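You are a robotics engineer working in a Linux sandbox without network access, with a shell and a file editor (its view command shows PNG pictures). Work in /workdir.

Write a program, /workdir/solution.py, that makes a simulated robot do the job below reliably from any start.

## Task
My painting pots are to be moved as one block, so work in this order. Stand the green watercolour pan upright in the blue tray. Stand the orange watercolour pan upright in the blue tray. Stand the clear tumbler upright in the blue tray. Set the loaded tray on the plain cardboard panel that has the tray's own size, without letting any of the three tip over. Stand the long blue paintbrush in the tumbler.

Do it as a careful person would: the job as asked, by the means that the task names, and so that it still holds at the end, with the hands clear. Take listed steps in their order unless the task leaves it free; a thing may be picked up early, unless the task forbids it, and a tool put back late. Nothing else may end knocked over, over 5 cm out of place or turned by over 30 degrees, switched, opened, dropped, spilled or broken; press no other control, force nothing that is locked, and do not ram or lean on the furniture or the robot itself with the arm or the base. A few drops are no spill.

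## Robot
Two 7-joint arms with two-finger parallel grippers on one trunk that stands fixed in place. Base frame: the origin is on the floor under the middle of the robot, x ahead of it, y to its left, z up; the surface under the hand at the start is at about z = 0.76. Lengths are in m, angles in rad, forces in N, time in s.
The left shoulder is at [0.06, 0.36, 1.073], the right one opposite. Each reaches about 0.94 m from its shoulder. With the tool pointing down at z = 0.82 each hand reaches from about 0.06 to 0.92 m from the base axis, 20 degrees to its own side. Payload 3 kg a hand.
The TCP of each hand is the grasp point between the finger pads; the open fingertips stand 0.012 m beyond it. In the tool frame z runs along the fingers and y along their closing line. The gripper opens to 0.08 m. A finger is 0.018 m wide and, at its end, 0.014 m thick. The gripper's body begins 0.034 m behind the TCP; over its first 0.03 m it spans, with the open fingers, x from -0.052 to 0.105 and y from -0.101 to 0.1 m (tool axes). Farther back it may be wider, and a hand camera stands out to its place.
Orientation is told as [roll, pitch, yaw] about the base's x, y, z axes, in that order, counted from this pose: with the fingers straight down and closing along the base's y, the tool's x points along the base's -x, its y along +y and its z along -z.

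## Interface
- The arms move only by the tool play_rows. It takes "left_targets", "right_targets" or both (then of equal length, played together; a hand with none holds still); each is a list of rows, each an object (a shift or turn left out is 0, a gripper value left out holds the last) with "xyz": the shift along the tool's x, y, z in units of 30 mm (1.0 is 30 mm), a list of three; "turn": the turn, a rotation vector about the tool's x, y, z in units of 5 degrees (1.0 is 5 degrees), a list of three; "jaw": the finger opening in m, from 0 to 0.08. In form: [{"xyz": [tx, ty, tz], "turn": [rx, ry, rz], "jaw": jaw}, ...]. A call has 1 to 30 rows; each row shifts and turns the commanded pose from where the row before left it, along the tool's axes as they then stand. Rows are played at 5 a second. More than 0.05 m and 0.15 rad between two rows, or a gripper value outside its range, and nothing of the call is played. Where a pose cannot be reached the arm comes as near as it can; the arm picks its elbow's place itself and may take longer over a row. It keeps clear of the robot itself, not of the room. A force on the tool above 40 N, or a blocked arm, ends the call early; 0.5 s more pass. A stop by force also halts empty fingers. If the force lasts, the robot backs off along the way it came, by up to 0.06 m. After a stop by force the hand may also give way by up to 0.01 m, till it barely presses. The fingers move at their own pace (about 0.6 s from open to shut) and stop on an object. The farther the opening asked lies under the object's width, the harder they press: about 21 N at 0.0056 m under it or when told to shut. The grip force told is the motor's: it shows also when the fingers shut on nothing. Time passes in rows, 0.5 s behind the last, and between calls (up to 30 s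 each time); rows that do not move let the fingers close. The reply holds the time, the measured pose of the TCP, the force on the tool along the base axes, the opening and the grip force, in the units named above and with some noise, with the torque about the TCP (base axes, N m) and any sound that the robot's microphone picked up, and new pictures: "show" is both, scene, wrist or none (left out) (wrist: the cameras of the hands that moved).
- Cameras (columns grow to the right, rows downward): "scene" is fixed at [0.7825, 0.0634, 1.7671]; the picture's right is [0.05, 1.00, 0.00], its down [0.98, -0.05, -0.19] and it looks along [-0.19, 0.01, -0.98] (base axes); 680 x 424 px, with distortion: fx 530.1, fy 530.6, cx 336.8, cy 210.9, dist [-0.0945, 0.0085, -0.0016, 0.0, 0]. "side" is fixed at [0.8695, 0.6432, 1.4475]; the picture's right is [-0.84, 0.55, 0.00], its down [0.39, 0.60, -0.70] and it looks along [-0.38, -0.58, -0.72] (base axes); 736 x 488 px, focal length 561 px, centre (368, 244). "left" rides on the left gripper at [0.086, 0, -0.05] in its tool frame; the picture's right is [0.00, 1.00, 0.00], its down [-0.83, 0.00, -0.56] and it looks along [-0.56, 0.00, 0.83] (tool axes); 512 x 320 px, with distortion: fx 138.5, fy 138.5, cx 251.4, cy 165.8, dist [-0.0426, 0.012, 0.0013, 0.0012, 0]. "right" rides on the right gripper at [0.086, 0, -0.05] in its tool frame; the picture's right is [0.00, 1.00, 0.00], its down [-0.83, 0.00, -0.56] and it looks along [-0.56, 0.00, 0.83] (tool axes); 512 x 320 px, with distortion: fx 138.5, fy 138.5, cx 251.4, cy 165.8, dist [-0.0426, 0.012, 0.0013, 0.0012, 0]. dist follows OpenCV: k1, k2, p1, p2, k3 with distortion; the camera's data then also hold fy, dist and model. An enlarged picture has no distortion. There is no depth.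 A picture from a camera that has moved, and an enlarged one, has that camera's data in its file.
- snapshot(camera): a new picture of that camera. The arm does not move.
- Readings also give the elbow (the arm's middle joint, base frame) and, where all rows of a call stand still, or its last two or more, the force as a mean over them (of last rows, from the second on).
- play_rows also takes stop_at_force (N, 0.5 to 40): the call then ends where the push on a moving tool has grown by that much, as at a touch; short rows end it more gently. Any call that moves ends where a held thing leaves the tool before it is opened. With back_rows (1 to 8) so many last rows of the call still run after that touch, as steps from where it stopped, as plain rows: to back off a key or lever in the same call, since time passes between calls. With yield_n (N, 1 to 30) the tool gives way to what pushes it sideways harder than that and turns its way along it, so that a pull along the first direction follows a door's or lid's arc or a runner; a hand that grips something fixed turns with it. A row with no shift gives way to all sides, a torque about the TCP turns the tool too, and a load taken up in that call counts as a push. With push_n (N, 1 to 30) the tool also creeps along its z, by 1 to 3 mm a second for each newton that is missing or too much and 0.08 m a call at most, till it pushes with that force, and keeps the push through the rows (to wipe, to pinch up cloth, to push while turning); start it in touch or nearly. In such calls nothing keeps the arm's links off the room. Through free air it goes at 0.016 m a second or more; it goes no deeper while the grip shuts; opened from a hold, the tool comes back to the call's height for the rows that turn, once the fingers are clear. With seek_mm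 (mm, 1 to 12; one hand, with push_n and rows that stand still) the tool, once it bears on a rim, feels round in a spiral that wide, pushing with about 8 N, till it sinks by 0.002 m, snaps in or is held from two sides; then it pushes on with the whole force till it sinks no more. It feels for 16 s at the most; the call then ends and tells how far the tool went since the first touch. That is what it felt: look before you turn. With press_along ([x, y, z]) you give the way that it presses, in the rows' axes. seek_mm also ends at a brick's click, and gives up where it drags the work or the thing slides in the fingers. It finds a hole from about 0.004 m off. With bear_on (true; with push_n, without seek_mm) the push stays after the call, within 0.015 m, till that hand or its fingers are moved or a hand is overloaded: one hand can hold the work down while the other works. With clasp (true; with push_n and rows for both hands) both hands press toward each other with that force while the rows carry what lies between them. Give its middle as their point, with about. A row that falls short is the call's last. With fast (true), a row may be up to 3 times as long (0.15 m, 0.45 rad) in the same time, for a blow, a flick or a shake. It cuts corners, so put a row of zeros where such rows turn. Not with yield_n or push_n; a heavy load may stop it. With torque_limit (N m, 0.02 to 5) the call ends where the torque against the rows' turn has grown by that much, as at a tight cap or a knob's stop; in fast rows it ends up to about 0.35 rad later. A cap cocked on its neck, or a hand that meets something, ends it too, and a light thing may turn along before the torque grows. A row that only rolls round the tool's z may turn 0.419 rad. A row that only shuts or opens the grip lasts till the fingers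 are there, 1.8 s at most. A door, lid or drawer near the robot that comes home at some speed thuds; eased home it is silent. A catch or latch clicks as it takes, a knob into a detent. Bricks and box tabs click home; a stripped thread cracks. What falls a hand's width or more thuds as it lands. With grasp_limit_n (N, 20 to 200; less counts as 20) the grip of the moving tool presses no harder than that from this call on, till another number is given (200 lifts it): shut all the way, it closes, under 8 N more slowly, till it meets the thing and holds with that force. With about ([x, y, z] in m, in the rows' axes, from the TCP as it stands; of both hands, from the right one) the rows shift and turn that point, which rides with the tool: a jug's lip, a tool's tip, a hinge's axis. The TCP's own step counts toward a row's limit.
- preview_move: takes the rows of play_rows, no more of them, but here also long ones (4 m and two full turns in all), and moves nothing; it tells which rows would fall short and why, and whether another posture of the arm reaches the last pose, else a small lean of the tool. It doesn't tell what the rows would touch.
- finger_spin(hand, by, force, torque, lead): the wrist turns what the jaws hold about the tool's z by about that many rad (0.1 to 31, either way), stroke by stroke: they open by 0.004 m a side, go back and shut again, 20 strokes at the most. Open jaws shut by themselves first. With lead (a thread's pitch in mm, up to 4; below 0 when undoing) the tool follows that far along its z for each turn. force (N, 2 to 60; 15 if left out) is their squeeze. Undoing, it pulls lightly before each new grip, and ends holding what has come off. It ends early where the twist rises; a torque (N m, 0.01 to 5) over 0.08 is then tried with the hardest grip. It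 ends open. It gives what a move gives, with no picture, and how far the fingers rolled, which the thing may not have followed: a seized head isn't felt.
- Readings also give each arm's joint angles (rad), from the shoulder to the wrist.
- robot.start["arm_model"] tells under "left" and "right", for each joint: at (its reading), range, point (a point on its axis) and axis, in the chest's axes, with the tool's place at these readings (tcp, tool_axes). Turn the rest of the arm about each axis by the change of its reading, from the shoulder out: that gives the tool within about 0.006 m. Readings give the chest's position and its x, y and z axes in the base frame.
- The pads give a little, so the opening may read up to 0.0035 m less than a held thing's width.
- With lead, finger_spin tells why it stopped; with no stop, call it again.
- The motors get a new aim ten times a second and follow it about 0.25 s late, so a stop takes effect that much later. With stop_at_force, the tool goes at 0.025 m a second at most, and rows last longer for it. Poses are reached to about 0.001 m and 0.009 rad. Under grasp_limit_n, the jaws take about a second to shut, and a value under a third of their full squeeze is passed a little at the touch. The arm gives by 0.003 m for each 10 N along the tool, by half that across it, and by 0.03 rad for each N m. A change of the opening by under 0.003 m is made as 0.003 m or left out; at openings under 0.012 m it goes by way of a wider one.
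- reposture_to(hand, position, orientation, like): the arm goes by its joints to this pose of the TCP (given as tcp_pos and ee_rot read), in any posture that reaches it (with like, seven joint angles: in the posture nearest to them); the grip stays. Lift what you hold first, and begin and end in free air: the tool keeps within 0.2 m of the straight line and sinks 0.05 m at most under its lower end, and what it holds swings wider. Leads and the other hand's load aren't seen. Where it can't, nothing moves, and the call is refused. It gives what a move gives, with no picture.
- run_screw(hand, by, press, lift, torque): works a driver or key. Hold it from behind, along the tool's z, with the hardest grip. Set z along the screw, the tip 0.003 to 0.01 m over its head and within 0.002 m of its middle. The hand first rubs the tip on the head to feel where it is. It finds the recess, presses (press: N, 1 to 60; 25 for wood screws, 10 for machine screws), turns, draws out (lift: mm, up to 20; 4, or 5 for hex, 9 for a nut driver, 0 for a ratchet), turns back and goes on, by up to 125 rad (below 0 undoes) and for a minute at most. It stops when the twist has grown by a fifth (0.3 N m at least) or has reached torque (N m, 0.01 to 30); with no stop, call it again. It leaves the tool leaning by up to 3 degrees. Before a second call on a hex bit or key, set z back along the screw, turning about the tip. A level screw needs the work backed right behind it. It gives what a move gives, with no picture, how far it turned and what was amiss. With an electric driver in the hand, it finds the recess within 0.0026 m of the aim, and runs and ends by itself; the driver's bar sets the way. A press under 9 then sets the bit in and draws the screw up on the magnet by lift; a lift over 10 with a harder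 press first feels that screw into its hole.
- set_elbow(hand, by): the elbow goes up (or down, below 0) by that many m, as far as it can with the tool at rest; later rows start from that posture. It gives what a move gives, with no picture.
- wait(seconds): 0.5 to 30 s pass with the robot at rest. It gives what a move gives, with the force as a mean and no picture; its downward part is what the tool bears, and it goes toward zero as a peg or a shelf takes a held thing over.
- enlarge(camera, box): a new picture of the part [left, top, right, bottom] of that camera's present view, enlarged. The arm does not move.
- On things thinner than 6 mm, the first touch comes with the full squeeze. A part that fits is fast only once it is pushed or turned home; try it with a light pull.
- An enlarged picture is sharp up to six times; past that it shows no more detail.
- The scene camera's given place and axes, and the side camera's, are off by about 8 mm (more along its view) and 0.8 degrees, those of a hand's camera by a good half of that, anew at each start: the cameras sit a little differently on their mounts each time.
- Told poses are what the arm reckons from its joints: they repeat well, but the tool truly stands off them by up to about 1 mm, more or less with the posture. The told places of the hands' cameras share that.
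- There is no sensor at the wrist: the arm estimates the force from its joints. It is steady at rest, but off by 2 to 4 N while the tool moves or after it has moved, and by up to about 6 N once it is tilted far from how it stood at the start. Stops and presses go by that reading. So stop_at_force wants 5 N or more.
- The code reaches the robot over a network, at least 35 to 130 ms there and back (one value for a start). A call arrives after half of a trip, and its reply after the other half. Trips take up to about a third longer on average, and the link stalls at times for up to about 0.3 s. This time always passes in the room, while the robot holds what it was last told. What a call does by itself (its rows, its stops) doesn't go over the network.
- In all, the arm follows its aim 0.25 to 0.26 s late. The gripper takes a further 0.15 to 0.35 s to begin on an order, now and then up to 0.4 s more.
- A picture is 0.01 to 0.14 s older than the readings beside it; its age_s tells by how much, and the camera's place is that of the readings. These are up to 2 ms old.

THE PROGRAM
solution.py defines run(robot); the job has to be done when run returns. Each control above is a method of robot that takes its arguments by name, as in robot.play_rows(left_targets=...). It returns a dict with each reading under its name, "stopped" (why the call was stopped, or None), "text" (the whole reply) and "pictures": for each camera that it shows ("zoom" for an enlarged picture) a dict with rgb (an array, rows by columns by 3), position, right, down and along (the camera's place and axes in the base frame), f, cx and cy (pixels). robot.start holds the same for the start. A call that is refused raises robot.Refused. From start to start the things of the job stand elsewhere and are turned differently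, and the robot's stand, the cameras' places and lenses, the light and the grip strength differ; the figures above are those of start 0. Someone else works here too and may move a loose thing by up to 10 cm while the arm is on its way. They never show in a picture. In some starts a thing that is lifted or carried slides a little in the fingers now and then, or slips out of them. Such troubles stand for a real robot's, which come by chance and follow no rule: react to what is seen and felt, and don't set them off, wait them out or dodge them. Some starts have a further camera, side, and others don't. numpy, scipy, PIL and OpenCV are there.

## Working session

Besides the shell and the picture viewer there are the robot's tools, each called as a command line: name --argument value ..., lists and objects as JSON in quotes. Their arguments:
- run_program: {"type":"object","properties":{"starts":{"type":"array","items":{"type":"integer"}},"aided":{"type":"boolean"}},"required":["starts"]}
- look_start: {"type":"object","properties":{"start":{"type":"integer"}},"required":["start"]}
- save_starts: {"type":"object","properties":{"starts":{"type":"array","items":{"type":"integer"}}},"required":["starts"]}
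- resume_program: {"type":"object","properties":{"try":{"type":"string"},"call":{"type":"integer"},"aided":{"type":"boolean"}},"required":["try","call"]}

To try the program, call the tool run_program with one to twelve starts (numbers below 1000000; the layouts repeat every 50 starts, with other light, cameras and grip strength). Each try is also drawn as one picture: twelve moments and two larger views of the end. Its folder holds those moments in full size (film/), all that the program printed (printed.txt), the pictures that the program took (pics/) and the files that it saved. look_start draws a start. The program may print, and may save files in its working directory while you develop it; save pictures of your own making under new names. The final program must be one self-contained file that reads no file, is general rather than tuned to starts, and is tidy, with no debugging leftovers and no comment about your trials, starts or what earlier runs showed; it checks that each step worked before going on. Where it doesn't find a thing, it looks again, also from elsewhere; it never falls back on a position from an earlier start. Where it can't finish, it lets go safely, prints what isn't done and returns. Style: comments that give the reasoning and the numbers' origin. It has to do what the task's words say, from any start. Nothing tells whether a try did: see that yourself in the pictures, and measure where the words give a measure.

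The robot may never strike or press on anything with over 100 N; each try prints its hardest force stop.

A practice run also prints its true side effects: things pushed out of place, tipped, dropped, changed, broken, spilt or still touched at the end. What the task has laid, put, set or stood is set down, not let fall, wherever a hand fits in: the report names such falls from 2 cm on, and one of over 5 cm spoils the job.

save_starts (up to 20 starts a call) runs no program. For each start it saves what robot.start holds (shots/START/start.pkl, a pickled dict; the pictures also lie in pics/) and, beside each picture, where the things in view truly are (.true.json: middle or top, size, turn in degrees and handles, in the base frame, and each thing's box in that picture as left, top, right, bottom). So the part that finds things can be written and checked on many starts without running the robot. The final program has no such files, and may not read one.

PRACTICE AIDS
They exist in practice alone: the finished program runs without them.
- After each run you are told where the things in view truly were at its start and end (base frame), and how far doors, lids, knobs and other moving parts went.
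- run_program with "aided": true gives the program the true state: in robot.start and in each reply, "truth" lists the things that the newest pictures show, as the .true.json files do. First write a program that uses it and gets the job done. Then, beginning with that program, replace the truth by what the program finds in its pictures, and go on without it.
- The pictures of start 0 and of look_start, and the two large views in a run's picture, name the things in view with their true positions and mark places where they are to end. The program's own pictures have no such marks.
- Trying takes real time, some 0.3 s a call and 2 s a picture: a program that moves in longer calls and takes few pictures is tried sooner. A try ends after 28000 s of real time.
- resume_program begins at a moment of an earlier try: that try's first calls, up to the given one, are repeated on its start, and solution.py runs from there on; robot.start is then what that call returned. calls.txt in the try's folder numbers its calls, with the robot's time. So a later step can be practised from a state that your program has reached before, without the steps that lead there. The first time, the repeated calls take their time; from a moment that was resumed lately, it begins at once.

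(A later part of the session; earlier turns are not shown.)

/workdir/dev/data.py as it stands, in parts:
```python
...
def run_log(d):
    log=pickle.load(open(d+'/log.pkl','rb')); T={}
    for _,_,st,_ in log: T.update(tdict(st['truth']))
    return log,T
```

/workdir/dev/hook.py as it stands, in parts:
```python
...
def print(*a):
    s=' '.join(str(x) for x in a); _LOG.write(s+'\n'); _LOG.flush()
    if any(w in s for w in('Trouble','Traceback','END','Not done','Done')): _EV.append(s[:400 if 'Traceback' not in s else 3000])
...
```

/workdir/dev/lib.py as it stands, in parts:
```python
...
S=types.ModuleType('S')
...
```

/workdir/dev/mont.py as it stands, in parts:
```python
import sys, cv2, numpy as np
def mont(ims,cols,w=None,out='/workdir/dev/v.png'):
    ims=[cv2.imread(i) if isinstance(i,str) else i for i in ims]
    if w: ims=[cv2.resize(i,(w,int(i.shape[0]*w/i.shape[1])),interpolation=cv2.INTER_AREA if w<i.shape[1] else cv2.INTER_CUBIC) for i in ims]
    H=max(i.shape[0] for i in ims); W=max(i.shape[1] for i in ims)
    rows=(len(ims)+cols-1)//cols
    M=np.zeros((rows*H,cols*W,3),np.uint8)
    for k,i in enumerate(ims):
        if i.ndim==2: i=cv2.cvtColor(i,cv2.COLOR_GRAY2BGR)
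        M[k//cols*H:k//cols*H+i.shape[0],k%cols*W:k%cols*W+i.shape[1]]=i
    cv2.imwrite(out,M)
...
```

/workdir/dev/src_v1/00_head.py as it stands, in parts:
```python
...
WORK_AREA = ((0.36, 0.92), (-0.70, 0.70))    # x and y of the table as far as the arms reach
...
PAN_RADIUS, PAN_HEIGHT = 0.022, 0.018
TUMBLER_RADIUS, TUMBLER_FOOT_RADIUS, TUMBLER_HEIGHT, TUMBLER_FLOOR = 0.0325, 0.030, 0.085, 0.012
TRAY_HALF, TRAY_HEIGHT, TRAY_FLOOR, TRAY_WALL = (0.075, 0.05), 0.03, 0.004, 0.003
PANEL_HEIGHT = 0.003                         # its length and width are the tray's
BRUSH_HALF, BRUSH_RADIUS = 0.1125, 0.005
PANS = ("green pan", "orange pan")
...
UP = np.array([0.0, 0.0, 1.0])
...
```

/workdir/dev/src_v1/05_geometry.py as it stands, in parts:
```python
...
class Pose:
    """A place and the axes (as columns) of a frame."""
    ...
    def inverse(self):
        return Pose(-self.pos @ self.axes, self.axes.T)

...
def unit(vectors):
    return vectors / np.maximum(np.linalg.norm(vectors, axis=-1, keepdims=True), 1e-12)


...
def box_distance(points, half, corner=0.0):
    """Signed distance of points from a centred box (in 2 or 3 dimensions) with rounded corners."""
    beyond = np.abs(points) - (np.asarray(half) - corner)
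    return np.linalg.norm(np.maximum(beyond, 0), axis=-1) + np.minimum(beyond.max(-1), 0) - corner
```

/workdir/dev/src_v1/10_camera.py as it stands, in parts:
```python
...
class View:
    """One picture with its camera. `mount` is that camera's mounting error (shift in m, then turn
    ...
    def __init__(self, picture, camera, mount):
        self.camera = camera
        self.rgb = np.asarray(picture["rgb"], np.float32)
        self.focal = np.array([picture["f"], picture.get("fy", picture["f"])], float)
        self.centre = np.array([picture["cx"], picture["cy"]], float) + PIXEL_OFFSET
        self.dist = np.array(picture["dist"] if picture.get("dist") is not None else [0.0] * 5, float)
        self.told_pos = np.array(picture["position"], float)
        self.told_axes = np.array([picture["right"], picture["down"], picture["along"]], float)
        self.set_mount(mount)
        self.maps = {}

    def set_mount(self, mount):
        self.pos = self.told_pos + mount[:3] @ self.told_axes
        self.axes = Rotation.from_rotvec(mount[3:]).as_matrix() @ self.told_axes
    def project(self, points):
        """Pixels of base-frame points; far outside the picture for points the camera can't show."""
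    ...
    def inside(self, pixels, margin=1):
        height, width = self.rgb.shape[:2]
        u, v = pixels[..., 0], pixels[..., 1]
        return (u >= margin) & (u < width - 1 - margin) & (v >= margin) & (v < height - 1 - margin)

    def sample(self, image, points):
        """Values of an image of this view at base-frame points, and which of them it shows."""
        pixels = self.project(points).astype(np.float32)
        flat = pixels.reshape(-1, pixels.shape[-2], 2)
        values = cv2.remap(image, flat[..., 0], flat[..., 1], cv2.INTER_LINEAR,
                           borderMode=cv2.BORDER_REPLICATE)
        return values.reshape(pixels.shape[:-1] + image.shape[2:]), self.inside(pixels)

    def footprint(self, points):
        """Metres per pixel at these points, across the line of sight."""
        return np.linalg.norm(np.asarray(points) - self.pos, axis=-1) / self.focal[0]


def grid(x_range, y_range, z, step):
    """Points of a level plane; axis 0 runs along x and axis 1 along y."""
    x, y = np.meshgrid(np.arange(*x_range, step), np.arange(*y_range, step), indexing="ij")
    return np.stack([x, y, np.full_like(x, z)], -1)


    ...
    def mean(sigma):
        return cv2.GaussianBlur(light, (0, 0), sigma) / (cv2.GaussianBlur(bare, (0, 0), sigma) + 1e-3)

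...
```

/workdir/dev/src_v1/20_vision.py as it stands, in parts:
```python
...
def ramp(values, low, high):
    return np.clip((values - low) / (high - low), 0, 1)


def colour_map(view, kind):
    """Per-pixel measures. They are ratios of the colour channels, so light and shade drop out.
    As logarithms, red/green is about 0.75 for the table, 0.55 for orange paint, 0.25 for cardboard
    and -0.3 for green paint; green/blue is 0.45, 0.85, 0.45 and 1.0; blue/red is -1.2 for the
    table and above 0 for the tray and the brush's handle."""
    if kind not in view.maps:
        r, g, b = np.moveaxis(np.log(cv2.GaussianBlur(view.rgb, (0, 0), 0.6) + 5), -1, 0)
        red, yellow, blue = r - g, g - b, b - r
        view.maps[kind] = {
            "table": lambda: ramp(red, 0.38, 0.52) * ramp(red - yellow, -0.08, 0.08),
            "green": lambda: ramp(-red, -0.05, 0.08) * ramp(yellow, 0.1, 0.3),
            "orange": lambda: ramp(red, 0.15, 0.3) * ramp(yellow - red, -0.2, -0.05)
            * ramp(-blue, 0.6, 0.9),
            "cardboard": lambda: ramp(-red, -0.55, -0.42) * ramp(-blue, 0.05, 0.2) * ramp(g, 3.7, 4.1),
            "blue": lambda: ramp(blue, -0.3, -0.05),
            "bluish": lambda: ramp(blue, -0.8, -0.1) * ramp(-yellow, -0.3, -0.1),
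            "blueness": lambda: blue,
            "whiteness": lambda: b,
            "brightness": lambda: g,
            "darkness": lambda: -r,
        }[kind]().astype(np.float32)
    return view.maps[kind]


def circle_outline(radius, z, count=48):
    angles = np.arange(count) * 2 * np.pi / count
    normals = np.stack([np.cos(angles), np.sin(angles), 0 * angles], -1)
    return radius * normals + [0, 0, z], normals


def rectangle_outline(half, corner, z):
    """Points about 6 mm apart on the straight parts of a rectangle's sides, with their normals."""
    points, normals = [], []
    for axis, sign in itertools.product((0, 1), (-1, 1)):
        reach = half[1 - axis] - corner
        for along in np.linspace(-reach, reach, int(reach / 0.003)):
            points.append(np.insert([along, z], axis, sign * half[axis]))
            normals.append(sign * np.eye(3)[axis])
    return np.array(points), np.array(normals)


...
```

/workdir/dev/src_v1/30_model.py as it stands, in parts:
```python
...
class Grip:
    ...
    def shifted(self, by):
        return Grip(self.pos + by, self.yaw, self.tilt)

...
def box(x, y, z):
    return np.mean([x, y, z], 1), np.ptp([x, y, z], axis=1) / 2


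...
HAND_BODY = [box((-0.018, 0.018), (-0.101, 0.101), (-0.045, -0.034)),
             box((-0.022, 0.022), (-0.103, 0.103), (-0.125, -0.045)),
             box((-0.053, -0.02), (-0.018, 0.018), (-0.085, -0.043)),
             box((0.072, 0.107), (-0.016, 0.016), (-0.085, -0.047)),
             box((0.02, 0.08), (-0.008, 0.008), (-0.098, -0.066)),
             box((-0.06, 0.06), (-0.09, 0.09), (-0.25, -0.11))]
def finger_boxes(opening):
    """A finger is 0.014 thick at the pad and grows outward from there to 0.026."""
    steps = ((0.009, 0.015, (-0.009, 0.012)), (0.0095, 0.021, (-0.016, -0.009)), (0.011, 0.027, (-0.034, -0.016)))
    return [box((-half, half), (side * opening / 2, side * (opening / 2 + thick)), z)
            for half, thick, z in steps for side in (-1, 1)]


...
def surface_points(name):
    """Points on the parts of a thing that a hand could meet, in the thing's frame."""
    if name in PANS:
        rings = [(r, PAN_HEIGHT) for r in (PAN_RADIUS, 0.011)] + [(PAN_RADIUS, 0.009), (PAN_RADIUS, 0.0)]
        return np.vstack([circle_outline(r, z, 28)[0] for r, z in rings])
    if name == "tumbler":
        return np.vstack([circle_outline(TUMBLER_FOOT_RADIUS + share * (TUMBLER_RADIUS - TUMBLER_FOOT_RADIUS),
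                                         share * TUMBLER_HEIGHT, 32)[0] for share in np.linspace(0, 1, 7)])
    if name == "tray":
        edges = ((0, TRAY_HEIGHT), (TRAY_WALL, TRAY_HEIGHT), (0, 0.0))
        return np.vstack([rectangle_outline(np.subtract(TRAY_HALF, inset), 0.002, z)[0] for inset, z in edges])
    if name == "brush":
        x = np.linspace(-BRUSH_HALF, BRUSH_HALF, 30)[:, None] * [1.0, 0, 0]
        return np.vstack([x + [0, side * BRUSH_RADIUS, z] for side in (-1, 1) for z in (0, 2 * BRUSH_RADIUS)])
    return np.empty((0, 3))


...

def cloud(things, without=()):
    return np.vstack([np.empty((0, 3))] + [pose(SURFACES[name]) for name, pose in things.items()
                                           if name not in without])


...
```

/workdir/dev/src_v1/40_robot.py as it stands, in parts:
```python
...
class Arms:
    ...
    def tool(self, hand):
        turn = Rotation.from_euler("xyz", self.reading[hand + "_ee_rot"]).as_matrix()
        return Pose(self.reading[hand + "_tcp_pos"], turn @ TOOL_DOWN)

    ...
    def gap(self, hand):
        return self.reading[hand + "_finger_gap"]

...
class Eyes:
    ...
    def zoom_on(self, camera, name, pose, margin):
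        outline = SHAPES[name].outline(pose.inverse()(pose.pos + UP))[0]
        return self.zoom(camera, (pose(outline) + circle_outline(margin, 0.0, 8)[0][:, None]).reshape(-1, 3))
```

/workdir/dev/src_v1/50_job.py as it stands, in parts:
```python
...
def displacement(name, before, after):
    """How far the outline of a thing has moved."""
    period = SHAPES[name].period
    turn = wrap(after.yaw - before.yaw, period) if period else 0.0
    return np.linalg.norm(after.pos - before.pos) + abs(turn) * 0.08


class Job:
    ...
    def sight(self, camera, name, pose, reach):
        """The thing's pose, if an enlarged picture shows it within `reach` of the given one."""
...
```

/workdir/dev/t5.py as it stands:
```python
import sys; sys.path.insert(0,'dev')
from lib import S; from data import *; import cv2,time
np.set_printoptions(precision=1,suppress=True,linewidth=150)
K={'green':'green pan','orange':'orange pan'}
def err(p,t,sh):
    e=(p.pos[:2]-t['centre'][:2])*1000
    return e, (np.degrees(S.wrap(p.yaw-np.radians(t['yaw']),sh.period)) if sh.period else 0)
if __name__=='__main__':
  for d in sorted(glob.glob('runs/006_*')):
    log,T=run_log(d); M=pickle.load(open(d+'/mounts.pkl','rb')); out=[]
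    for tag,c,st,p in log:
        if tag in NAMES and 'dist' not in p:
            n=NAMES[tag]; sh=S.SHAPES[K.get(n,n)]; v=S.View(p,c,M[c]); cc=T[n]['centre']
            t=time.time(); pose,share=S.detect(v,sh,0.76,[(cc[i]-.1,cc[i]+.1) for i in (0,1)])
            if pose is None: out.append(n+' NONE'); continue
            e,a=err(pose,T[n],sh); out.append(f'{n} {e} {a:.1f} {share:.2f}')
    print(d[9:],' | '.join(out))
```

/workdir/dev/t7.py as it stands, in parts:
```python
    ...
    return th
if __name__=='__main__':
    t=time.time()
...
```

```bash
cd /workdir; cp dev/t6.pkl dev/t6_old.pkl; python3 - <<'E'
import re
p='src/20_vision.py'; s=open(p).read()
a=s.index('def circle_outline'); 
new='''def circle(radius, z, count):
    angles = np.arange(count) * 2 * np.pi / count
    return np.stack([radius * np.cos(angles), radius * np.sin(angles), np.full(count, z)], -1)


def rectangle(half, corner, z):
    """Points about 6 mm apart on the straight parts of a rectangle's sides, with their normals."""
    points, normals = [], []
    for axis, sign in itertools.product((0, 1), (-1, 1)):
        reach = half[1 - axis] - corner
        for along in np.linspace(-reach, reach, int(reach / 0.003)):
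            points.append(np.insert([along, z], axis, sign * half[axis]))
            normals.append(sign * np.eye(3)[axis])
    return np.array(points), np.array(normals)


class Shape:
    """What a thing looks like. Its frame has the origin in the middle of its foot and z up.
    `outline(eye)` gives points on its edges, and their directions counterclockwise round it."""
    period = 0.0        # of its turn about z; 0 for a round thing
    line_width = 0.0    # its outline is a step, or else a line that wide
    least = 0.65        # share of the outline that has to show where the place isn't known
    cell, turn_step = 0.0025, np.radians(7.5)    # of the template search

    def coarse_map(self, view, points):
        return view.sample(colour_map(view, self.colour), points)

    def bands(self, x, y):
        """Where the coarse map is to be high, and where low."""
        distance = box_distance(np.stack([x, y], -1), self.half, self.corner)
        return distance < -self.slack, (distance > self.slack) & (distance < self.slack + 0.01)

    def strength(self, line, lag):
        """How clear an edge is at each sample of the lines, which run outward across the outline."""
        return line[:, :-2 * lag] - line[:, 2 * lag:]

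    def guesses(self, pose):
        """The poses to fit from, for a match of the template."""
        return [pose]

    def probes(self):
        """Points that have to show the thing's own colour."""
        return circle(0.5 * self.half[1], self.level, 16)

    def has_colour(self, view, pose):
        points = pose(self.probes())
        values, shown = view.sample(colour_map(view, self.colour), points)
        shown &= ~view.hides(points, self.name)
        return shown.any() and values[shown].mean() > 0.5


class Pan(Shape):
    """Known by the disc of paint and the white ring of its rim."""
    half, corner, slack, level = (PAN_RADIUS,) * 2, PAN_RADIUS, 0.004, PAN_HEIGHT - 0.0003
    edge, contrast, size, line_width = "whiteness", 0.12, 0.03, 0.0022
    least = 0.7

    def __init__(self, colour):
        self.colour, self.name = colour, colour + " pan"

    def outline(self, eye):
        points = circle(0.0208, self.level, 48)
        return points, unit(np.cross(UP, points))

    def strength(self, line, lag):
        # On the near side the pan's white wall lies next to the ring, so the paint counts most.
        return line[:, lag:-lag] - 0.7 * line[:, :-2 * lag] - 0.3 * line[:, 2 * lag:]


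class Tumbler(Shape):
    """The glass is clear but for its rim, which shows as a dark ring."""
    name, level, line_width, ring = "tumbler", TUMBLER_HEIGHT - RIM_DROP, RIM_WIDTH, RIM_RING
    edge, contrast, size, cell = "darkness", 0.07, 0.05, 0.0015
    least = 0.7

    def outline(self, eye):
        points = circle(self.ring, self.level, 64)
        return points, unit(np.cross(UP, points))

    def strength(self, line, lag):
        # The closing fills in the thin highlight that runs along the rim when it is seen from above.
        filled = cv2.morphologyEx(line, cv2.MORPH_CLOSE, np.ones((1, lag // 4 * 2 + 1), np.uint8))
        return cv2.blur(filled, (lag // 3 * 2 + 1, 1))[:, lag:-lag] - np.maximum(line[:, :-2 * lag], line[:, 2 * lag:])

    def coarse_map(self, view, points):
        dark, shown = view.sample(colour_map(view, "darkness"), points)
        thin = cv2.morphologyEx(dark, cv2.MORPH_TOPHAT, np.ones((5, 5), np.uint8))
        return ramp(thin, 0.03, 0.2).astype(np.float32), shown

    def bands(self, x, y):
        distance = np.abs(np.hypot(x, y) - self.ring)
        return distance < 0.0012, (distance > 0.004) & (distance < 0.008)

    def has_colour(self, view, pose):
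        return True


class Tray(Shape):
    """Known by its blue silhouette: the rim on the far sides and the foot on the near ones."""
    name, half, corner, slack, level = "tray", TRAY_HALF, 0.01, 0.008, TRAY_HEIGHT / 2
    colour, edge, contrast, size, period = "blue", "blueness", 0.3, 0.1, np.pi

    def outline(self, eye):
        # Rim and foot are rounded, which puts their silhouettes a little inside the sharp box's.
        points, normals = rectangle(self.half, 0.012, TRAY_HEIGHT - 0.0012)
        near = np.sum((eye - points) * normals, -1) > 0
        points[near] = points[near] * [1, 1, 0] + 0.001 * UP - 0.0007 * normals[near]
        return points, np.cross(UP, normals)

    def probes(self):
        # The rim, which stays in sight when the tray is full.
        return rectangle(np.subtract(self.half, 0.002), 0.012, TRAY_HEIGHT - 0.001)[0]


class Panel(Shape):
    name, half, corner, slack, level = "panel", TRAY_HALF, 0.0, 0.004, PANEL_HEIGHT
    colour, edge, contrast, size, period = "cardboard", "brightness", 0.15, 0.1, np.pi
    least = 0.7

    def outline(self, eye):
        points, normals = rectangle(self.half, 0.004, self.level)
        return points, np.cross(UP, normals)

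    def coarse_map(self, view, points):
        # What the tray covers may or may not be the panel.
        values, shown = super().coarse_map(view, points)
        return np.where(view.hides(points, self.name), np.float32(0.5), values), shown

    def probes(self):
        return rectangle(np.subtract(self.half, 0.008), 0.004, self.level)[0]


class Brush(Shape):
    """Known by its tapered blue handle; its x runs toward the bristles."""
    name, level, turn_step = "brush", BRUSH_RADIUS, np.radians(5)
    colour, edge, contrast, size, period = "bluish", "blueness", 0.25, 0.125, 2 * np.pi
    profile = ((-0.112, -0.08, -0.05, -0.02, 0.025, 0.0525),        # along the handle
               (0.0017, 0.003, 0.004, 0.0047, 0.0051, 0.0042))      # its radius there

    def on_axis(self, x):
        return np.outer(x, [1.0, 0, 0]) + self.level * UP

    def outline(self, eye):
        x = np.linspace(-0.106, 0.048, 24)
        radius = np.interp(x, *self.profile)[:, None]
        # A round handle's silhouette lies across the line of sight.
        side = unit(np.cross(eye - self.level * UP, [1.0, 0, 0]))
        facing = np.cross([1.0, 0, 0], side)
        across = np.linspace(-1, 1, 6)[:, None]
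        edges = [self.on_axis(x) + radius * side, self.on_axis(x[::-1]) - radius[::-1] * side,
                 self.on_axis([-0.112]) - 0.0006 * across * side,
                 self.on_axis([0.0525]) + 0.004 * facing - 0.0015 * across * side]
        edges = [edges[0][::-1], edges[1][::-1], edges[2], edges[3][::-1]]
        return np.vstack(edges), unit(np.vstack([np.gradient(edge, axis=0) for edge in edges]))

    def bands(self, x, y):
        """The thick part of the handle, centred: which end is which is left to the fit."""
        along, on_axis = np.abs(x) < 0.06, np.abs(y) < 0.003
        beside = along & (np.abs(np.abs(y) - 0.011) < 0.002)
        return along & on_axis, beside | (on_axis & (np.abs(np.abs(x) - 0.105) < 0.015))

    def guesses(self, pose):
        return [pose @ Pose.level([0, 0, 0], turn) @ Pose.level([shift, 0, 0], 0)
                for turn in (0, np.pi) for shift in (0.0, 0.018, 0.036)]

    def has_colour(self, view, pose):
        """Besides the blue, ferrule and bristles have to lie at the head, and the tail be bluer."""
        x = np.linspace(0.06, 0.102, 12)
        table, shown = view.sample(colour_map(view, "table"), pose(self.on_axis(x)))
        head, tail = (view.sample(colour_map(view, "blueness"), pose(self.on_axis(end * x)))[0] for end in (1, -1))
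        return (super().has_colour(view, pose) and shown.any() and table[shown].mean() < 0.6
                and tail.mean() > head[shown].mean() + 0.1)

    def probes(self):
        return self.on_axis(np.linspace(-0.07, 0.045, 16))


SHAPES = {shape.name: shape for shape in (Pan("green"), Pan("orange"), Tumbler(), Tray(), Panel(), Brush())}

# The outline in the thing's frame; for each point of it a point on the line of sight to the edge
# that was found, the way across that edge, the metres per pixel there, and two flags.
Edges = collections.namedtuple("Edges", "outline tangents found across pixel shown clear")


def trace_edges(view, shape, pose, reach):
    """Looks across the expected outline, `reach` m to both sides, for the thing's edge."""
    outline, tangents = shape.outline(pose.inverse()(view.pos))
    points, along = pose(outline), tangents @ pose.axes.T
    across = unit(np.cross(points - view.pos, along))
    pixels = view.project(points)
    shown = view.inside(pixels, 2) & ~view.hides(points, shape.name)
    pixel = 1e-4 / np.maximum(np.linalg.norm(view.project(points + 1e-4 * across) - pixels, axis=1), 1e-3)
    usual = np.median(pixel[shown]) if shown.any() else 0.001
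    step = max(0.33 * usual, 0.00015)
    span = int(np.ceil(max(reach, 1.5 * usual) / step))
    lag = int(round(max(shape.line_width, 0.0007, usual * (2.0 if shape.line_width else 1.4)) / step))
    offsets = np.arange(-span - lag, span + lag + 1) * step
    line = view.sample(colour_map(view, shape.edge), points[:, None] + offsets[:, None] * across[:, None])[0]
    strength = shape.strength(cv2.GaussianBlur(line, (2 * lag + 1, 1), min(lag / 4, max(1.2, usual / step / 2))), lag)
    # Of several clear edges the one nearest to the expected place wins; then we climb to its top.
    best = np.argmax(strength * (1 - 0.5 * np.linspace(-1, 1, 2 * span + 1) ** 2), axis=1)
    rows = np.arange(len(best))
    for _ in range(lag):
        options = np.clip([best, best + 1, best - 1], 0, 2 * span)
        best = options[np.argmax(strength[rows, options], 0), rows]
    found = points + ((best - span) * step)[:, None] * across
    return Edges(outline, tangents, found, unit(np.cross(found - view.pos, along)), pixel, shown,
                 shown & (strength[rows, best] > shape.contrast))


def fit(view, shape, pose, reaches, free=None, pivot=None):
    """Moves the pose till the outline lies on the picture's edges. `free` lists the motions allowed
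    (shift, and turn about the pivot, in base axes); by default those of a thing on a level surface.
    Returns the pose and the share of the visible outline that lies on an edge."""
    free = np.eye(6)[[0, 1, 5] if shape.period else [0, 1]] if free is None else np.asarray(free)
    pivot = pose.pos if pivot is None else pivot
    for reach in reaches:
        edges = trace_edges(view, shape, pose, reach)
        if edges.clear.mean() < 0.15:
            return pose, 0.0
        tolerance = np.maximum(0.0011, 0.8 * edges.pixel)

        def misses():
            return np.sum((pose(edges.outline) - edges.found) * edges.across, -1)

        for softness in (reach, reach / 2, reach / 4, 0.0):
            slopes = np.hstack([edges.across, np.cross(pose(edges.outline) - pivot, edges.across)]) @ free.T
            weights = edges.clear / (1 + (misses() / np.maximum(tolerance, softness)) ** 2) ** 2
            # A slight damping leaves alone what the visible edges don't determine.
            damping = np.diag(1e-3 * np.sum(slopes[edges.clear] ** 2, 0) + 1e-9)
            motion = -np.linalg.solve(slopes.T @ (slopes * weights[:, None]) + damping,
                                      slopes.T @ (weights * misses())) @ free
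            turn = Rotation.from_rotvec(motion[3:]).as_matrix()
            pose = Pose(pivot + turn @ (pose.pos - pivot) + motion[:3], turn @ pose.axes)
    hits = edges.clear & (np.abs(misses()) < tolerance)
    # Parallel edges alone leave the place along them open: it takes three points across them.
    directions = edges.tangents[hits, :2]
    if np.linalg.eigvalsh(directions.T @ directions)[0] < 2.5:
        return pose, 0.0
    return pose, hits.sum() / max(edges.shown.sum(), 0.45 * len(hits))


def candidates(view, shape, z, area, count):
    """The best places and turns of the shape's template, for a foot at height z."""
    pad = shape.size + 0.02
    points = grid(*[(low - pad, high + pad) for low, high in area], z + shape.level, shape.cell)
    values, shown = shape.coarse_map(view, points)
    # From afar or at a flat angle, anything may look like the thing.
    steep = unit(view.pos - points)[..., 2]
    values = values * (shown & (steep > 0.4) & (view.footprint(points) < 0.0035 * steep ** 0.5))
    cells = int(pad / shape.cell)
    x, y = np.mgrid[-cells:cells + 1, -cells:cells + 1] * shape.cell
    best, best_yaw = np.full(values.shape, -1.0, np.float32), np.zeros(values.shape)
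    for yaw in np.arange(0, np.pi, shape.turn_step) if shape.period else [0.0]:
        high, low = shape.bands(x * np.cos(yaw) + y * np.sin(yaw), y * np.cos(yaw) - x * np.sin(yaw))
        score = cv2.filter2D(values, -1, (high / high.sum() - low / low.sum()).astype(np.float32),
                             borderType=cv2.BORDER_CONSTANT)
        best_yaw[score > best] = yaw
        best = np.maximum(best, score)
    best[:cells] = best[-cells:] = best[:, :cells] = best[:, -cells:] = -1
    poses = []
    for _ in range(count):
        i, j = np.unravel_index(best.argmax(), best.shape)
        if best[i, j] < 0.2:
            break
        poses.append(Pose.level([*points[i, j, :2], z], best_yaw[i, j]))
        cv2.circle(best, (int(j), int(i)), int(0.025 / shape.cell), -1, -1)
    return poses


def detect(view, shape, z, area=WORK_AREA):
    """The thing's pose and the share of its outline seen, or (None, 0) if the view doesn't show it."""
    best = None, 0.0
    wide = 0.014 if shape.period else 0.005
    for pose in candidates(view, shape, z, area, 5):
        for start in shape.guesses(pose):
            found, share = fit(view, shape, start, (wide, wide / 2, 0.003, 0.002))
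            if share >= max(shape.least, best[1]) and shape.has_colour(view, found):
                best = found, share
    return best

'''
s=s[:a]+new
s=s.replace('RIM_DROP','0.001').replace('RIM_WIDTH','0.0026').replace('RIM_RING','0.0313')
s=s.replace('''"orange": lambda: ramp(red, 0.15, 0.3) * ramp(yellow - red, -0.2, -0.05)
            * ramp(-blue, 0.6, 0.9),''','''"orange": lambda: ramp(red, 0.02, 0.1) * ramp(yellow - red, -0.2, -0.05) * ramp(-blue, 0.25, 0.45),''')
s=s.replace('''"green": lambda: ramp(-red, -0.05, 0.08) * ramp(yellow, 0.1, 0.3),''','''"green": lambda: ramp(-red, 0.0, 0.1) * ramp(yellow, 0.2, 0.4),''')
open(p,'w').write(s)

p='src/10_camera.py'; s=open(p).read()
s=s.replace('''        self.maps = {}

''','''        self.maps = {}
        self.solids = {}    # name: (pose, boxes) of what may stand in the line of sight

''')
s=s.replace('''    def footprint(self''','''    def hides(self, points, ignoring):
        """Which points lie behind a solid, other than the one of that name."""
        hidden = np.zeros(points.shape[:-1], bool)
        for name, (pose, boxes) in self.solids.items():
            eye = pose.inverse()(self.pos)
            rays = pose.inverse()(points) - eye + 1e-12
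            for centre, half in boxes if name != ignoring else ():
                first, second = (centre - half - eye) / rays, (centre + half - eye) / rays
                enter, leave = np.minimum(first, second).max(-1), np.maximum(first, second).min(-1)
                hidden |= (0 < enter) & (enter < np.minimum(leave, 1))
        return hidden

    def footprint(self''')
open(p,'w').write(s)

p='src/30_model.py'; s=open(p).read()
s=s.replace('circle_outline(r, z, 28)[0]','circle(r, z, 28)')
s=s.replace('''circle_outline(TUMBLER_FOOT_RADIUS + share * (TUMBLER_RADIUS - TUMBLER_FOOT_RADIUS),
                                         share * TUMBLER_HEIGHT, 32)[0] for''','''circle(TUMBLER_FOOT_RADIUS + share * (TUMBLER_RADIUS - TUMBLER_FOOT_RADIUS),
                                 share * TUMBLER_HEIGHT, 32) for''')
s=s.replace('rectangle_outline','rectangle')
s=s.replace('''def cloud(things''','''def solids(things):
    """Boxes that stand for the things which can't be seen through: a pan is three crossed ones."""
    pan = [box((-x, x), (-y, y), (0, PAN_HEIGHT)) for x, y in ((0.022, 0.01), (0.018, 0.018), (0.01, 0.022))]
    x, y = TRAY_HALF
    tray = [box((-x, x), (-y, y), (0, TRAY_FLOOR))]
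    for side in (-1, 1):
        tray += [box((side * x, side * (x - TRAY_WALL)), (-y, y), (0, TRAY_HEIGHT)),
                 box((-x, x), (side * y, side * (y - TRAY_WALL)), (0, TRAY_HEIGHT))]
    return {name: (pose, pan if name in PANS else tray) for name, pose in things.items() if name in PANS + ("tray",)}


def cloud(things''')
open(p,'w').write(s)
p='src/40_robot.py'; s=open(p).read()
s=s.replace('circle_outline(margin, 0.0, 8)[0]','circle(margin, 0.0, 8)')
open(p,'w').write(s)
E
cat > dev/view.py <<'E'
import sys,pickle,glob; sys.path.insert(0,'/workdir/dev')
from lib import S; from mont import mont; import numpy as np, cv2
from scipy.spatial.transform import Rotation
np.set_printoptions(precision=2,suppress=True,linewidth=160)
def load(run):
    d=glob.glob(f'/workdir/runs/{run}')[0]
    return pickle.load(open(d+'/log.pkl','rb'))
MID={'tumbler':0.0425,'tray':0.015,'brush':0.005,'panel':0.0015}
def truth_pose(t,name):
    return S.Pose.level(np.array(t['centre'])-[0,0,MID.get(name,0.009)],np.radians(t['yaw']))
def tool_of(e,hand):
    r=e[4]; return S.Pose(r[hand+'_tcp_pos'],Rotation.from_euler('xyz',r[hand+'_ee_rot']).as_matrix()@S.TOOL_DOWN)
class Lazy(dict):
    def __init__(s,log,m): super().__init__({e[0] if e[0] else e[1]:e for e in log}); s.m=m
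    def __getitem__(s,k):
        e=dict.__getitem__(s,k); v=S.View(e[2],e[1],s.m[e[1]])
        v.solids=S.solids({n:S.Pose(*p) for n,p in e[5].get('things',{}).items()})
        if e[1] in S.HANDS: v.solids['hand']=(tool_of(e,e[1]),S.HAND_BODY[:2]+S.finger_boxes(e[4][e[1]+'_finger_gap']))
        return v,e
    def entry(s,k): return dict.__getitem__(s,k)
def views(run): return Lazy(*load(run))
def draw(v,poses,scale=1,col=(0,255,0)):
    im=np.ascontiguousarray(v.rgb[...,::-1].astype(np.uint8))
    for n,p in poses.items():
        for u in v.project(p(S.SHAPES[n].outline(p.inverse()(v.pos))[0])):
            if abs(u).max()<2000: cv2.circle(im,(int(round(u[0])),int(round(u[1]))),0,col,-1)
    return im
def draw_edges(v,name,pose,label='',reach=0.002):
    im=draw(v,{}); E=S.trace_edges(v,S.SHAPES[name],pose,reach)
    miss=np.abs(np.sum((pose(E.outline)-E.found)*E.across,-1))<np.maximum(0.0011,0.8*E.pixel)
    for u,w,c,s,m in zip(v.project(E.found),v.project(pose(E.outline)),E.clear,E.shown,miss):
        if not c: u=w
        if abs(u).max()<2000: cv2.circle(im,(int(round(u[0])),int(round(u[1]))),1,(0,255,0) if c and m else (0,255,255) if c else (255,0,255) if s else (255,80,0),-1)
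    cv2.putText(im,label,(4,14),0,0.5,(255,255,0),1); return im
if __name__=='__main__':
    ims=[]; cache={}
    for a in sys.argv[2:]:
        run,ks=a.split(':'); V=cache.setdefault(run,views(run))
        for k in ks.split(','):
            v,e=V[int(k) if k.isdigit() else k]
            im=draw(v,{n:S.Pose(*p) for n,p in e[5].get('things',{}).items()})
            cv2.putText(im,f'{run[-7:]}:{k} {v.camera}',(4,14),0,0.5,(255,255,0),1); ims.append(im)
    mont(ims,int(sys.argv[1]),512)
E
cat > dev/t8.py <<'E'
# replay of sight calls with the fit started near the true pose: shares per kind
import sys; sys.path.insert(0,'dev')
from view import *; import os
def cases(pat,names=None):
    for d in sorted(glob.glob('runs/'+pat)):
        if not os.path.exists(d+'/sights.pkl'): continue
        V=views(d[5:])
        for n,name,pos,axes,reach in pickle.load(open(d+'/sights.pkl','rb')):
            if names and name not in names or n not in V: continue
            e=V.entry(n); t=e[3].get(name)
            if t and t['tilt']<6 and np.abs(np.array(t['centre'][:2])-pos[:2]).max()<reach:
                yield d[5:],n,name,V[n][0],e,S.Pose(pos,axes),reach,truth_pose(t,name)
if __name__=='__main__':
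    names=sys.argv[2].split(','); out={n:[] for n in names}; rng=np.random.default_rng(0)
    for d,n,name,v,e,pose,reach,t in cases(sys.argv[1],names):
        if np.linalg.norm(v.pos-t.pos)>0.3: continue
        sh=S.SHAPES[name]; f,share=S.fit(v,sh,t.shifted(rng.normal(size=3)*[.0015,.0015,0]),S.FINE)
        hc=sh.has_colour(v,f)
        out[name].append((share,hc,d,n,S.displacement(name,t,f),draw_edges(v,name,f,f'{d[-7:]}:{n} {share:.2f} {hc} {S.displacement(name,t,f)*1000:.1f} r{reach}') if share<0.9 or not hc or S.displacement(name,t,f)>0.003 else None))
    ims=[]
    for name,o_ in out.items():
        o_.sort(key=lambda o:o[0]-(not o[1])*0.3-(o[4]>0.004)*0.5)
        print(name,len(o_),'quantiles',np.round(np.quantile([o[0] for o in o_],[0,.05,.1,.25,.5]),2),'err',np.round(np.quantile([o[4]*1000 for o in o_],[.5,.9,.97,1]),1),'no colour',sum(not o[1] for o in o_))
        ims+=[o[5] for o in o_[:max(9//len(names),3)] if o[5] is not None]
    if ims: mont(ims,3,512)
E
python3 dev/t8.py '010_*' 'tray,tumbler,brush,panel,orange pan,green pan'
```

```text
tray 74 quantiles [0.   0.69 0.78 0.88 0.94] err [1.3 2.3 2.5 2.7] no colour 0
tumbler 44 quantiles [0.55 0.65 0.76 0.86 0.94] err [1.  1.8 2.1 2.4] no colour 0
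brush 73 quantiles [0.   0.84 0.88 0.9  0.97] err [ 1.4  2.   2.5 23.8] no colour 0
panel 10 quantiles [0.95 0.97 0.99 1.   1.  ] err [1.4 2.4 2.6 2.7] no colour 0
orange pan 50 quantiles [0.9  0.98 0.98 1.   1.  ] err [0.8 1.5 1.8 2.1] no colour 0
green pan 46 quantiles [1. 1. 1. 1. 1.] err [0.8 1.5 1.9 2.2] no colour 0
```

View /workdir/dev/v.png

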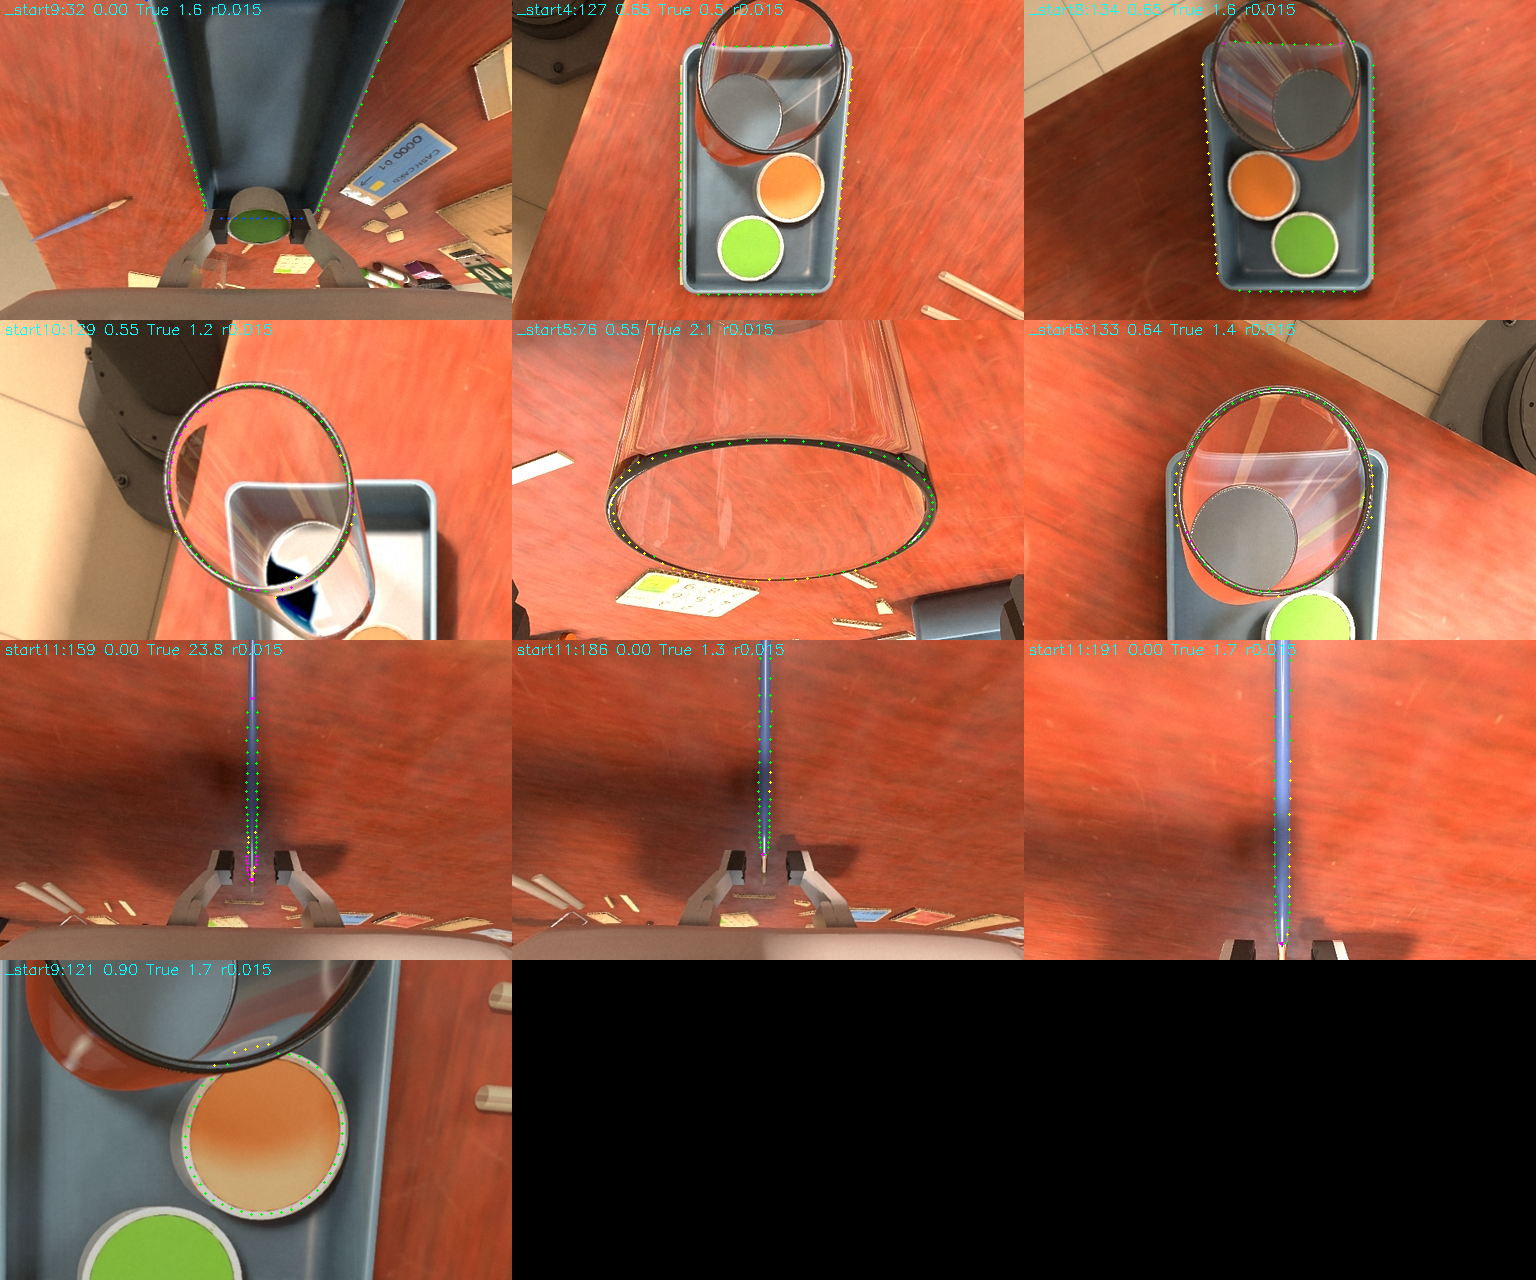

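```bash
cd /workdir; cat > dev/t9.py <<'E'
import sys; sys.path.insert(0,'dev')
from t8 import *
def solve(rows,npar):
    # rows: per picture (A_pose, A_par, b)
    w=[np.ones(len(r[2])) for r in rows]
    for it in range(8):
        H=np.zeros((npar,npar)); g=np.zeros(npar); Ps=[]
        for (A,B,b),ww in zip(rows,w):
            W=ww[:,None]; K=np.linalg.solve(A.T@(A*W)+1e-6*np.eye(A.shape[1]),(A*W).T); Bp=B-A@(K@B); bp=b-A@(K@b); Ps.append((Bp,bp))
            H+=Bp.T@(Bp*W); g+=Bp.T@(ww*bp)
        x=np.linalg.solve(H+1e-3*np.eye(npar),g)
        res=[bp-Bp@x for Bp,bp in Ps]; w=[1/(1+(r/0.8)**2) for r in res]
    return x,np.quantile(np.abs(np.concatenate(res)),[.5,.75,.9]),res
for name in ('tray','tumbler','green pan','panel','brush'):
    sh=S.SHAPES[name]; rows=[]; tags=[]
    for d,n,_,v,e,pose,reach,t in cases(sys.argv[1],[name]):
        if np.linalg.norm(v.pos-t.pos)>0.25: continue
        f,s=S.fit(v,sh,t,S.FINE)
        E=S.trace_edges(v,sh,f,0.003); c=E.clear
        if c.sum()<20: continue
        P=f(E.outline); b=np.sum((E.found-P)*E.across,-1)*1000
        N=np.cross(E.tangents,S.UP); dn=np.sum((N@f.axes.T)*E.across,-1); dz=E.across[:,2]
        A=np.c_[E.across[:,:2],np.cross(P-f.pos,E.across)[:,2]*10]
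        top=E.outline[:,2]>0.015; X=np.abs(N[:,0])>0.5
        if name=='tray': B=np.c_[dn*top*X,dn*top*~X,dz*top,dn*~top]
        elif name=='brush': k=np.arange(len(b)); B=np.c_[(k<48)*1.0,(k<48)*E.outline[:,0]*10,dn*(k>=48)*(k<54)]
        else: B=np.c_[dn,dz]
        rows.append((A[c],B[c],b[c])); tags.append(d)
    x,q,res=solve(rows,B.shape[1]); print(name,len(rows),x,q)
    if name in('tray','tumbler'):
        print('  per run',[np.round(solve([r for r,t in zip(rows,tags) if t==d],B.shape[1])[0],1).tolist() for d in sorted(set(tags))])
E
python3 dev/t9.py '010_*'
```

```text
tray 61 [ 0.35  0.61 -0.57  0.73] [0.2  0.35 0.63]
  per run [[0.6, 0.7, -0.4, 1.1], [-0.2, 0.2, -0.1, 0.3], [-0.0, 0.1, -0.2, 0.7], [-0.0, 0.5, -0.4, 0.0], [0.5, 0.8, -0.9, 0.9], [0.7, 0.7, -0.4, 0.8], [0.2, 0.7, 0.2, 0.1], [0.3, 0.4, -0.4, -0.1], [0.4, 0.8, -0.6, 0.7], [0.5, 0.8, -1.4, 1.4]]
tumbler 40 [-0.59  2.81] [0.26 0.47 0.75]
  per run [[-0.9, 3.6], [-0.2, 1.0], [-0.4, 1.3], [-0.2, 1.5], [-1.0, 4.1], [-0.4, 3.5], [-0.7, 3.6], [-0.8, 3.4], [-0.9, 4.4], [-0.3, 1.8]]
green pan 42 [0.19 0.08] [0.13 0.25 0.39]
panel 10 [0.29 0.38] [0.11 0.2  0.26]
brush 73 [-0.39  0.13 -1.59] [0.23 0.42 0.59]
```

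```bash
cd /workdir; python3 - <<'E'
p='src/20_vision.py'; s=open(p).read()
s=s.replace('''        # Rim and foot are rounded, which puts their silhouettes a little inside the sharp box's.
        points, normals = rectangle(self.half, 0.012, TRAY_HEIGHT - 0.0012)
        near = np.sum((eye - points) * normals, -1) > 0
        points[near] = points[near] * [1, 1, 0] + 0.001 * UP - 0.0007 * normals[near]
''','''        # The rim is rounded, so its silhouette lies a little below its top.
        points, normals = rectangle(np.add(self.half, 0.0004), 0.012, TRAY_HEIGHT - 0.0017)
        points[np.sum((eye - points) * normals, -1) > 0, 2] = 0.0015
''')
s=s.replace('TUMBLER_HEIGHT - 0.001, 0.0026, 0.0313','TUMBLER_HEIGHT + 0.001, 0.0026, 0.0309')
s=s.replace('''((-0.112, -0.08, -0.05, -0.02, 0.025, 0.0525),        # along the handle
               (0.0017, 0.003, 0.004, 0.0047, 0.0051, 0.0042))      # its radius there''','''((-0.111, -0.08, -0.05, -0.02, 0.025, 0.0525),        # along the handle
               (0.0012, 0.0025, 0.0035, 0.0043, 0.0047, 0.0039))    # its radius there''').replace('self.on_axis([-0.112])','self.on_axis([-0.111])')
open(p,'w').write(s)
E
python3 dev/t8.py '010_*' 'tray,tumbler,brush'; python3 dev/t9.py '010_*' | grep -v per; python3 dev/t6.py | cut -c1-170
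```

```text
tray 74 quantiles [0.   0.77 0.85 0.89 0.94] err [1.4 2.4 2.7 2.9] no colour 0
tumbler 44 quantiles [0.55 0.69 0.79 0.86 0.97] err [1.4 2.3 2.5 2.8] no colour 0
brush 73 quantiles [0.   0.87 0.9  0.94 0.98] err [1.2 2.1 2.2 7.7] no colour 0
tray 61 [-0.06  0.21 -0.06 -0.34] [0.2  0.35 0.66]
tumbler 40 [-0.2   0.87] [0.28 0.45 0.76]
green pan 42 [0.19 0.08] [0.13 0.25 0.39]
panel 10 [0.29 0.38] [0.11 0.2  0.26]
brush 73 [ 0.01 -0.   -0.61] [0.22 0.44 0.61]
green time 0.07 {'scene': '27/30', 'side': '29/30', 'left': '23/30', 'right': '0/30', 'park': '5/6', 'mid': '1/6', 'calw': '9/36'}
orange time 0.08 {'scene': '29/30', 'side': '27/30', 'left': '26/30', 'right': '0/30', 'park': '4/6', 'mid': '1/6', 'calw': '14/36'}
tumbler time 0.21 {'scene': '6/30', 'side': '14/30', 'left': '0/30', 'right': '4/30', 'park': '4/6', 'mid': '6/6', 'calw': '12/36'}
tray time 0.49 {'scene': '28/30', 'side': '27/30', 'left': '12/30', 'right': '10/30', 'park': '6/6', 'mid': '5/6', 'calw': '20/36'}
panel time 0.50 {'scene': '17/26', 'side': '14/26', 'left': '0/26', 'right': '8/26', 'park': '6/6', 'mid': '4/6', 'calw': '13/36'}
brush time 0.95 {'scene': '23/30', 'side': '28/30', 'left': '12/30', 'right': '17/30', 'park': '5/6', 'mid': '4/6', 'calw': '16/36'}
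5scene brush BAD [625.3  11.4] e[26.3 30.4] a-179 0.68
6side tumbler BAD [ 881.1 -457.6] e[ 246.1 -435.6] a0 0.76
8left tray BAD [598.7  72.5] e[1.7 4.5] a-6 0.82
9scene brush BAD [537.1 -80.1] e[ -9.9 -26.1] a179 0.7
9right brush BAD [ 513.4 -103.6] e[-33.6 -49.6] a176 0.67
9left tray BAD [685.2 187.7] e[-0.8  0.7] a-5 0.68
9side brush BAD [ 515.8 -113.8] e[-31.2 -59.8] a178 0.77
10scene brush BAD [567.6 100.1] e[-60.4 -17.9] a-178 0.75
11scene brush BAD [508.8  -9.4] e[-59.2  27.6] a177 0.78
26side brush BAD [477.3  36.6] e[1.3 7.6] a-180 0.65
26:12right tray BAD [605.2  80.4] e[-4.8  4.4] a5 0.73
9:12right brush BAD [ 518.3 -106. ] e[-28.7 -52. ] a178 0.75
```

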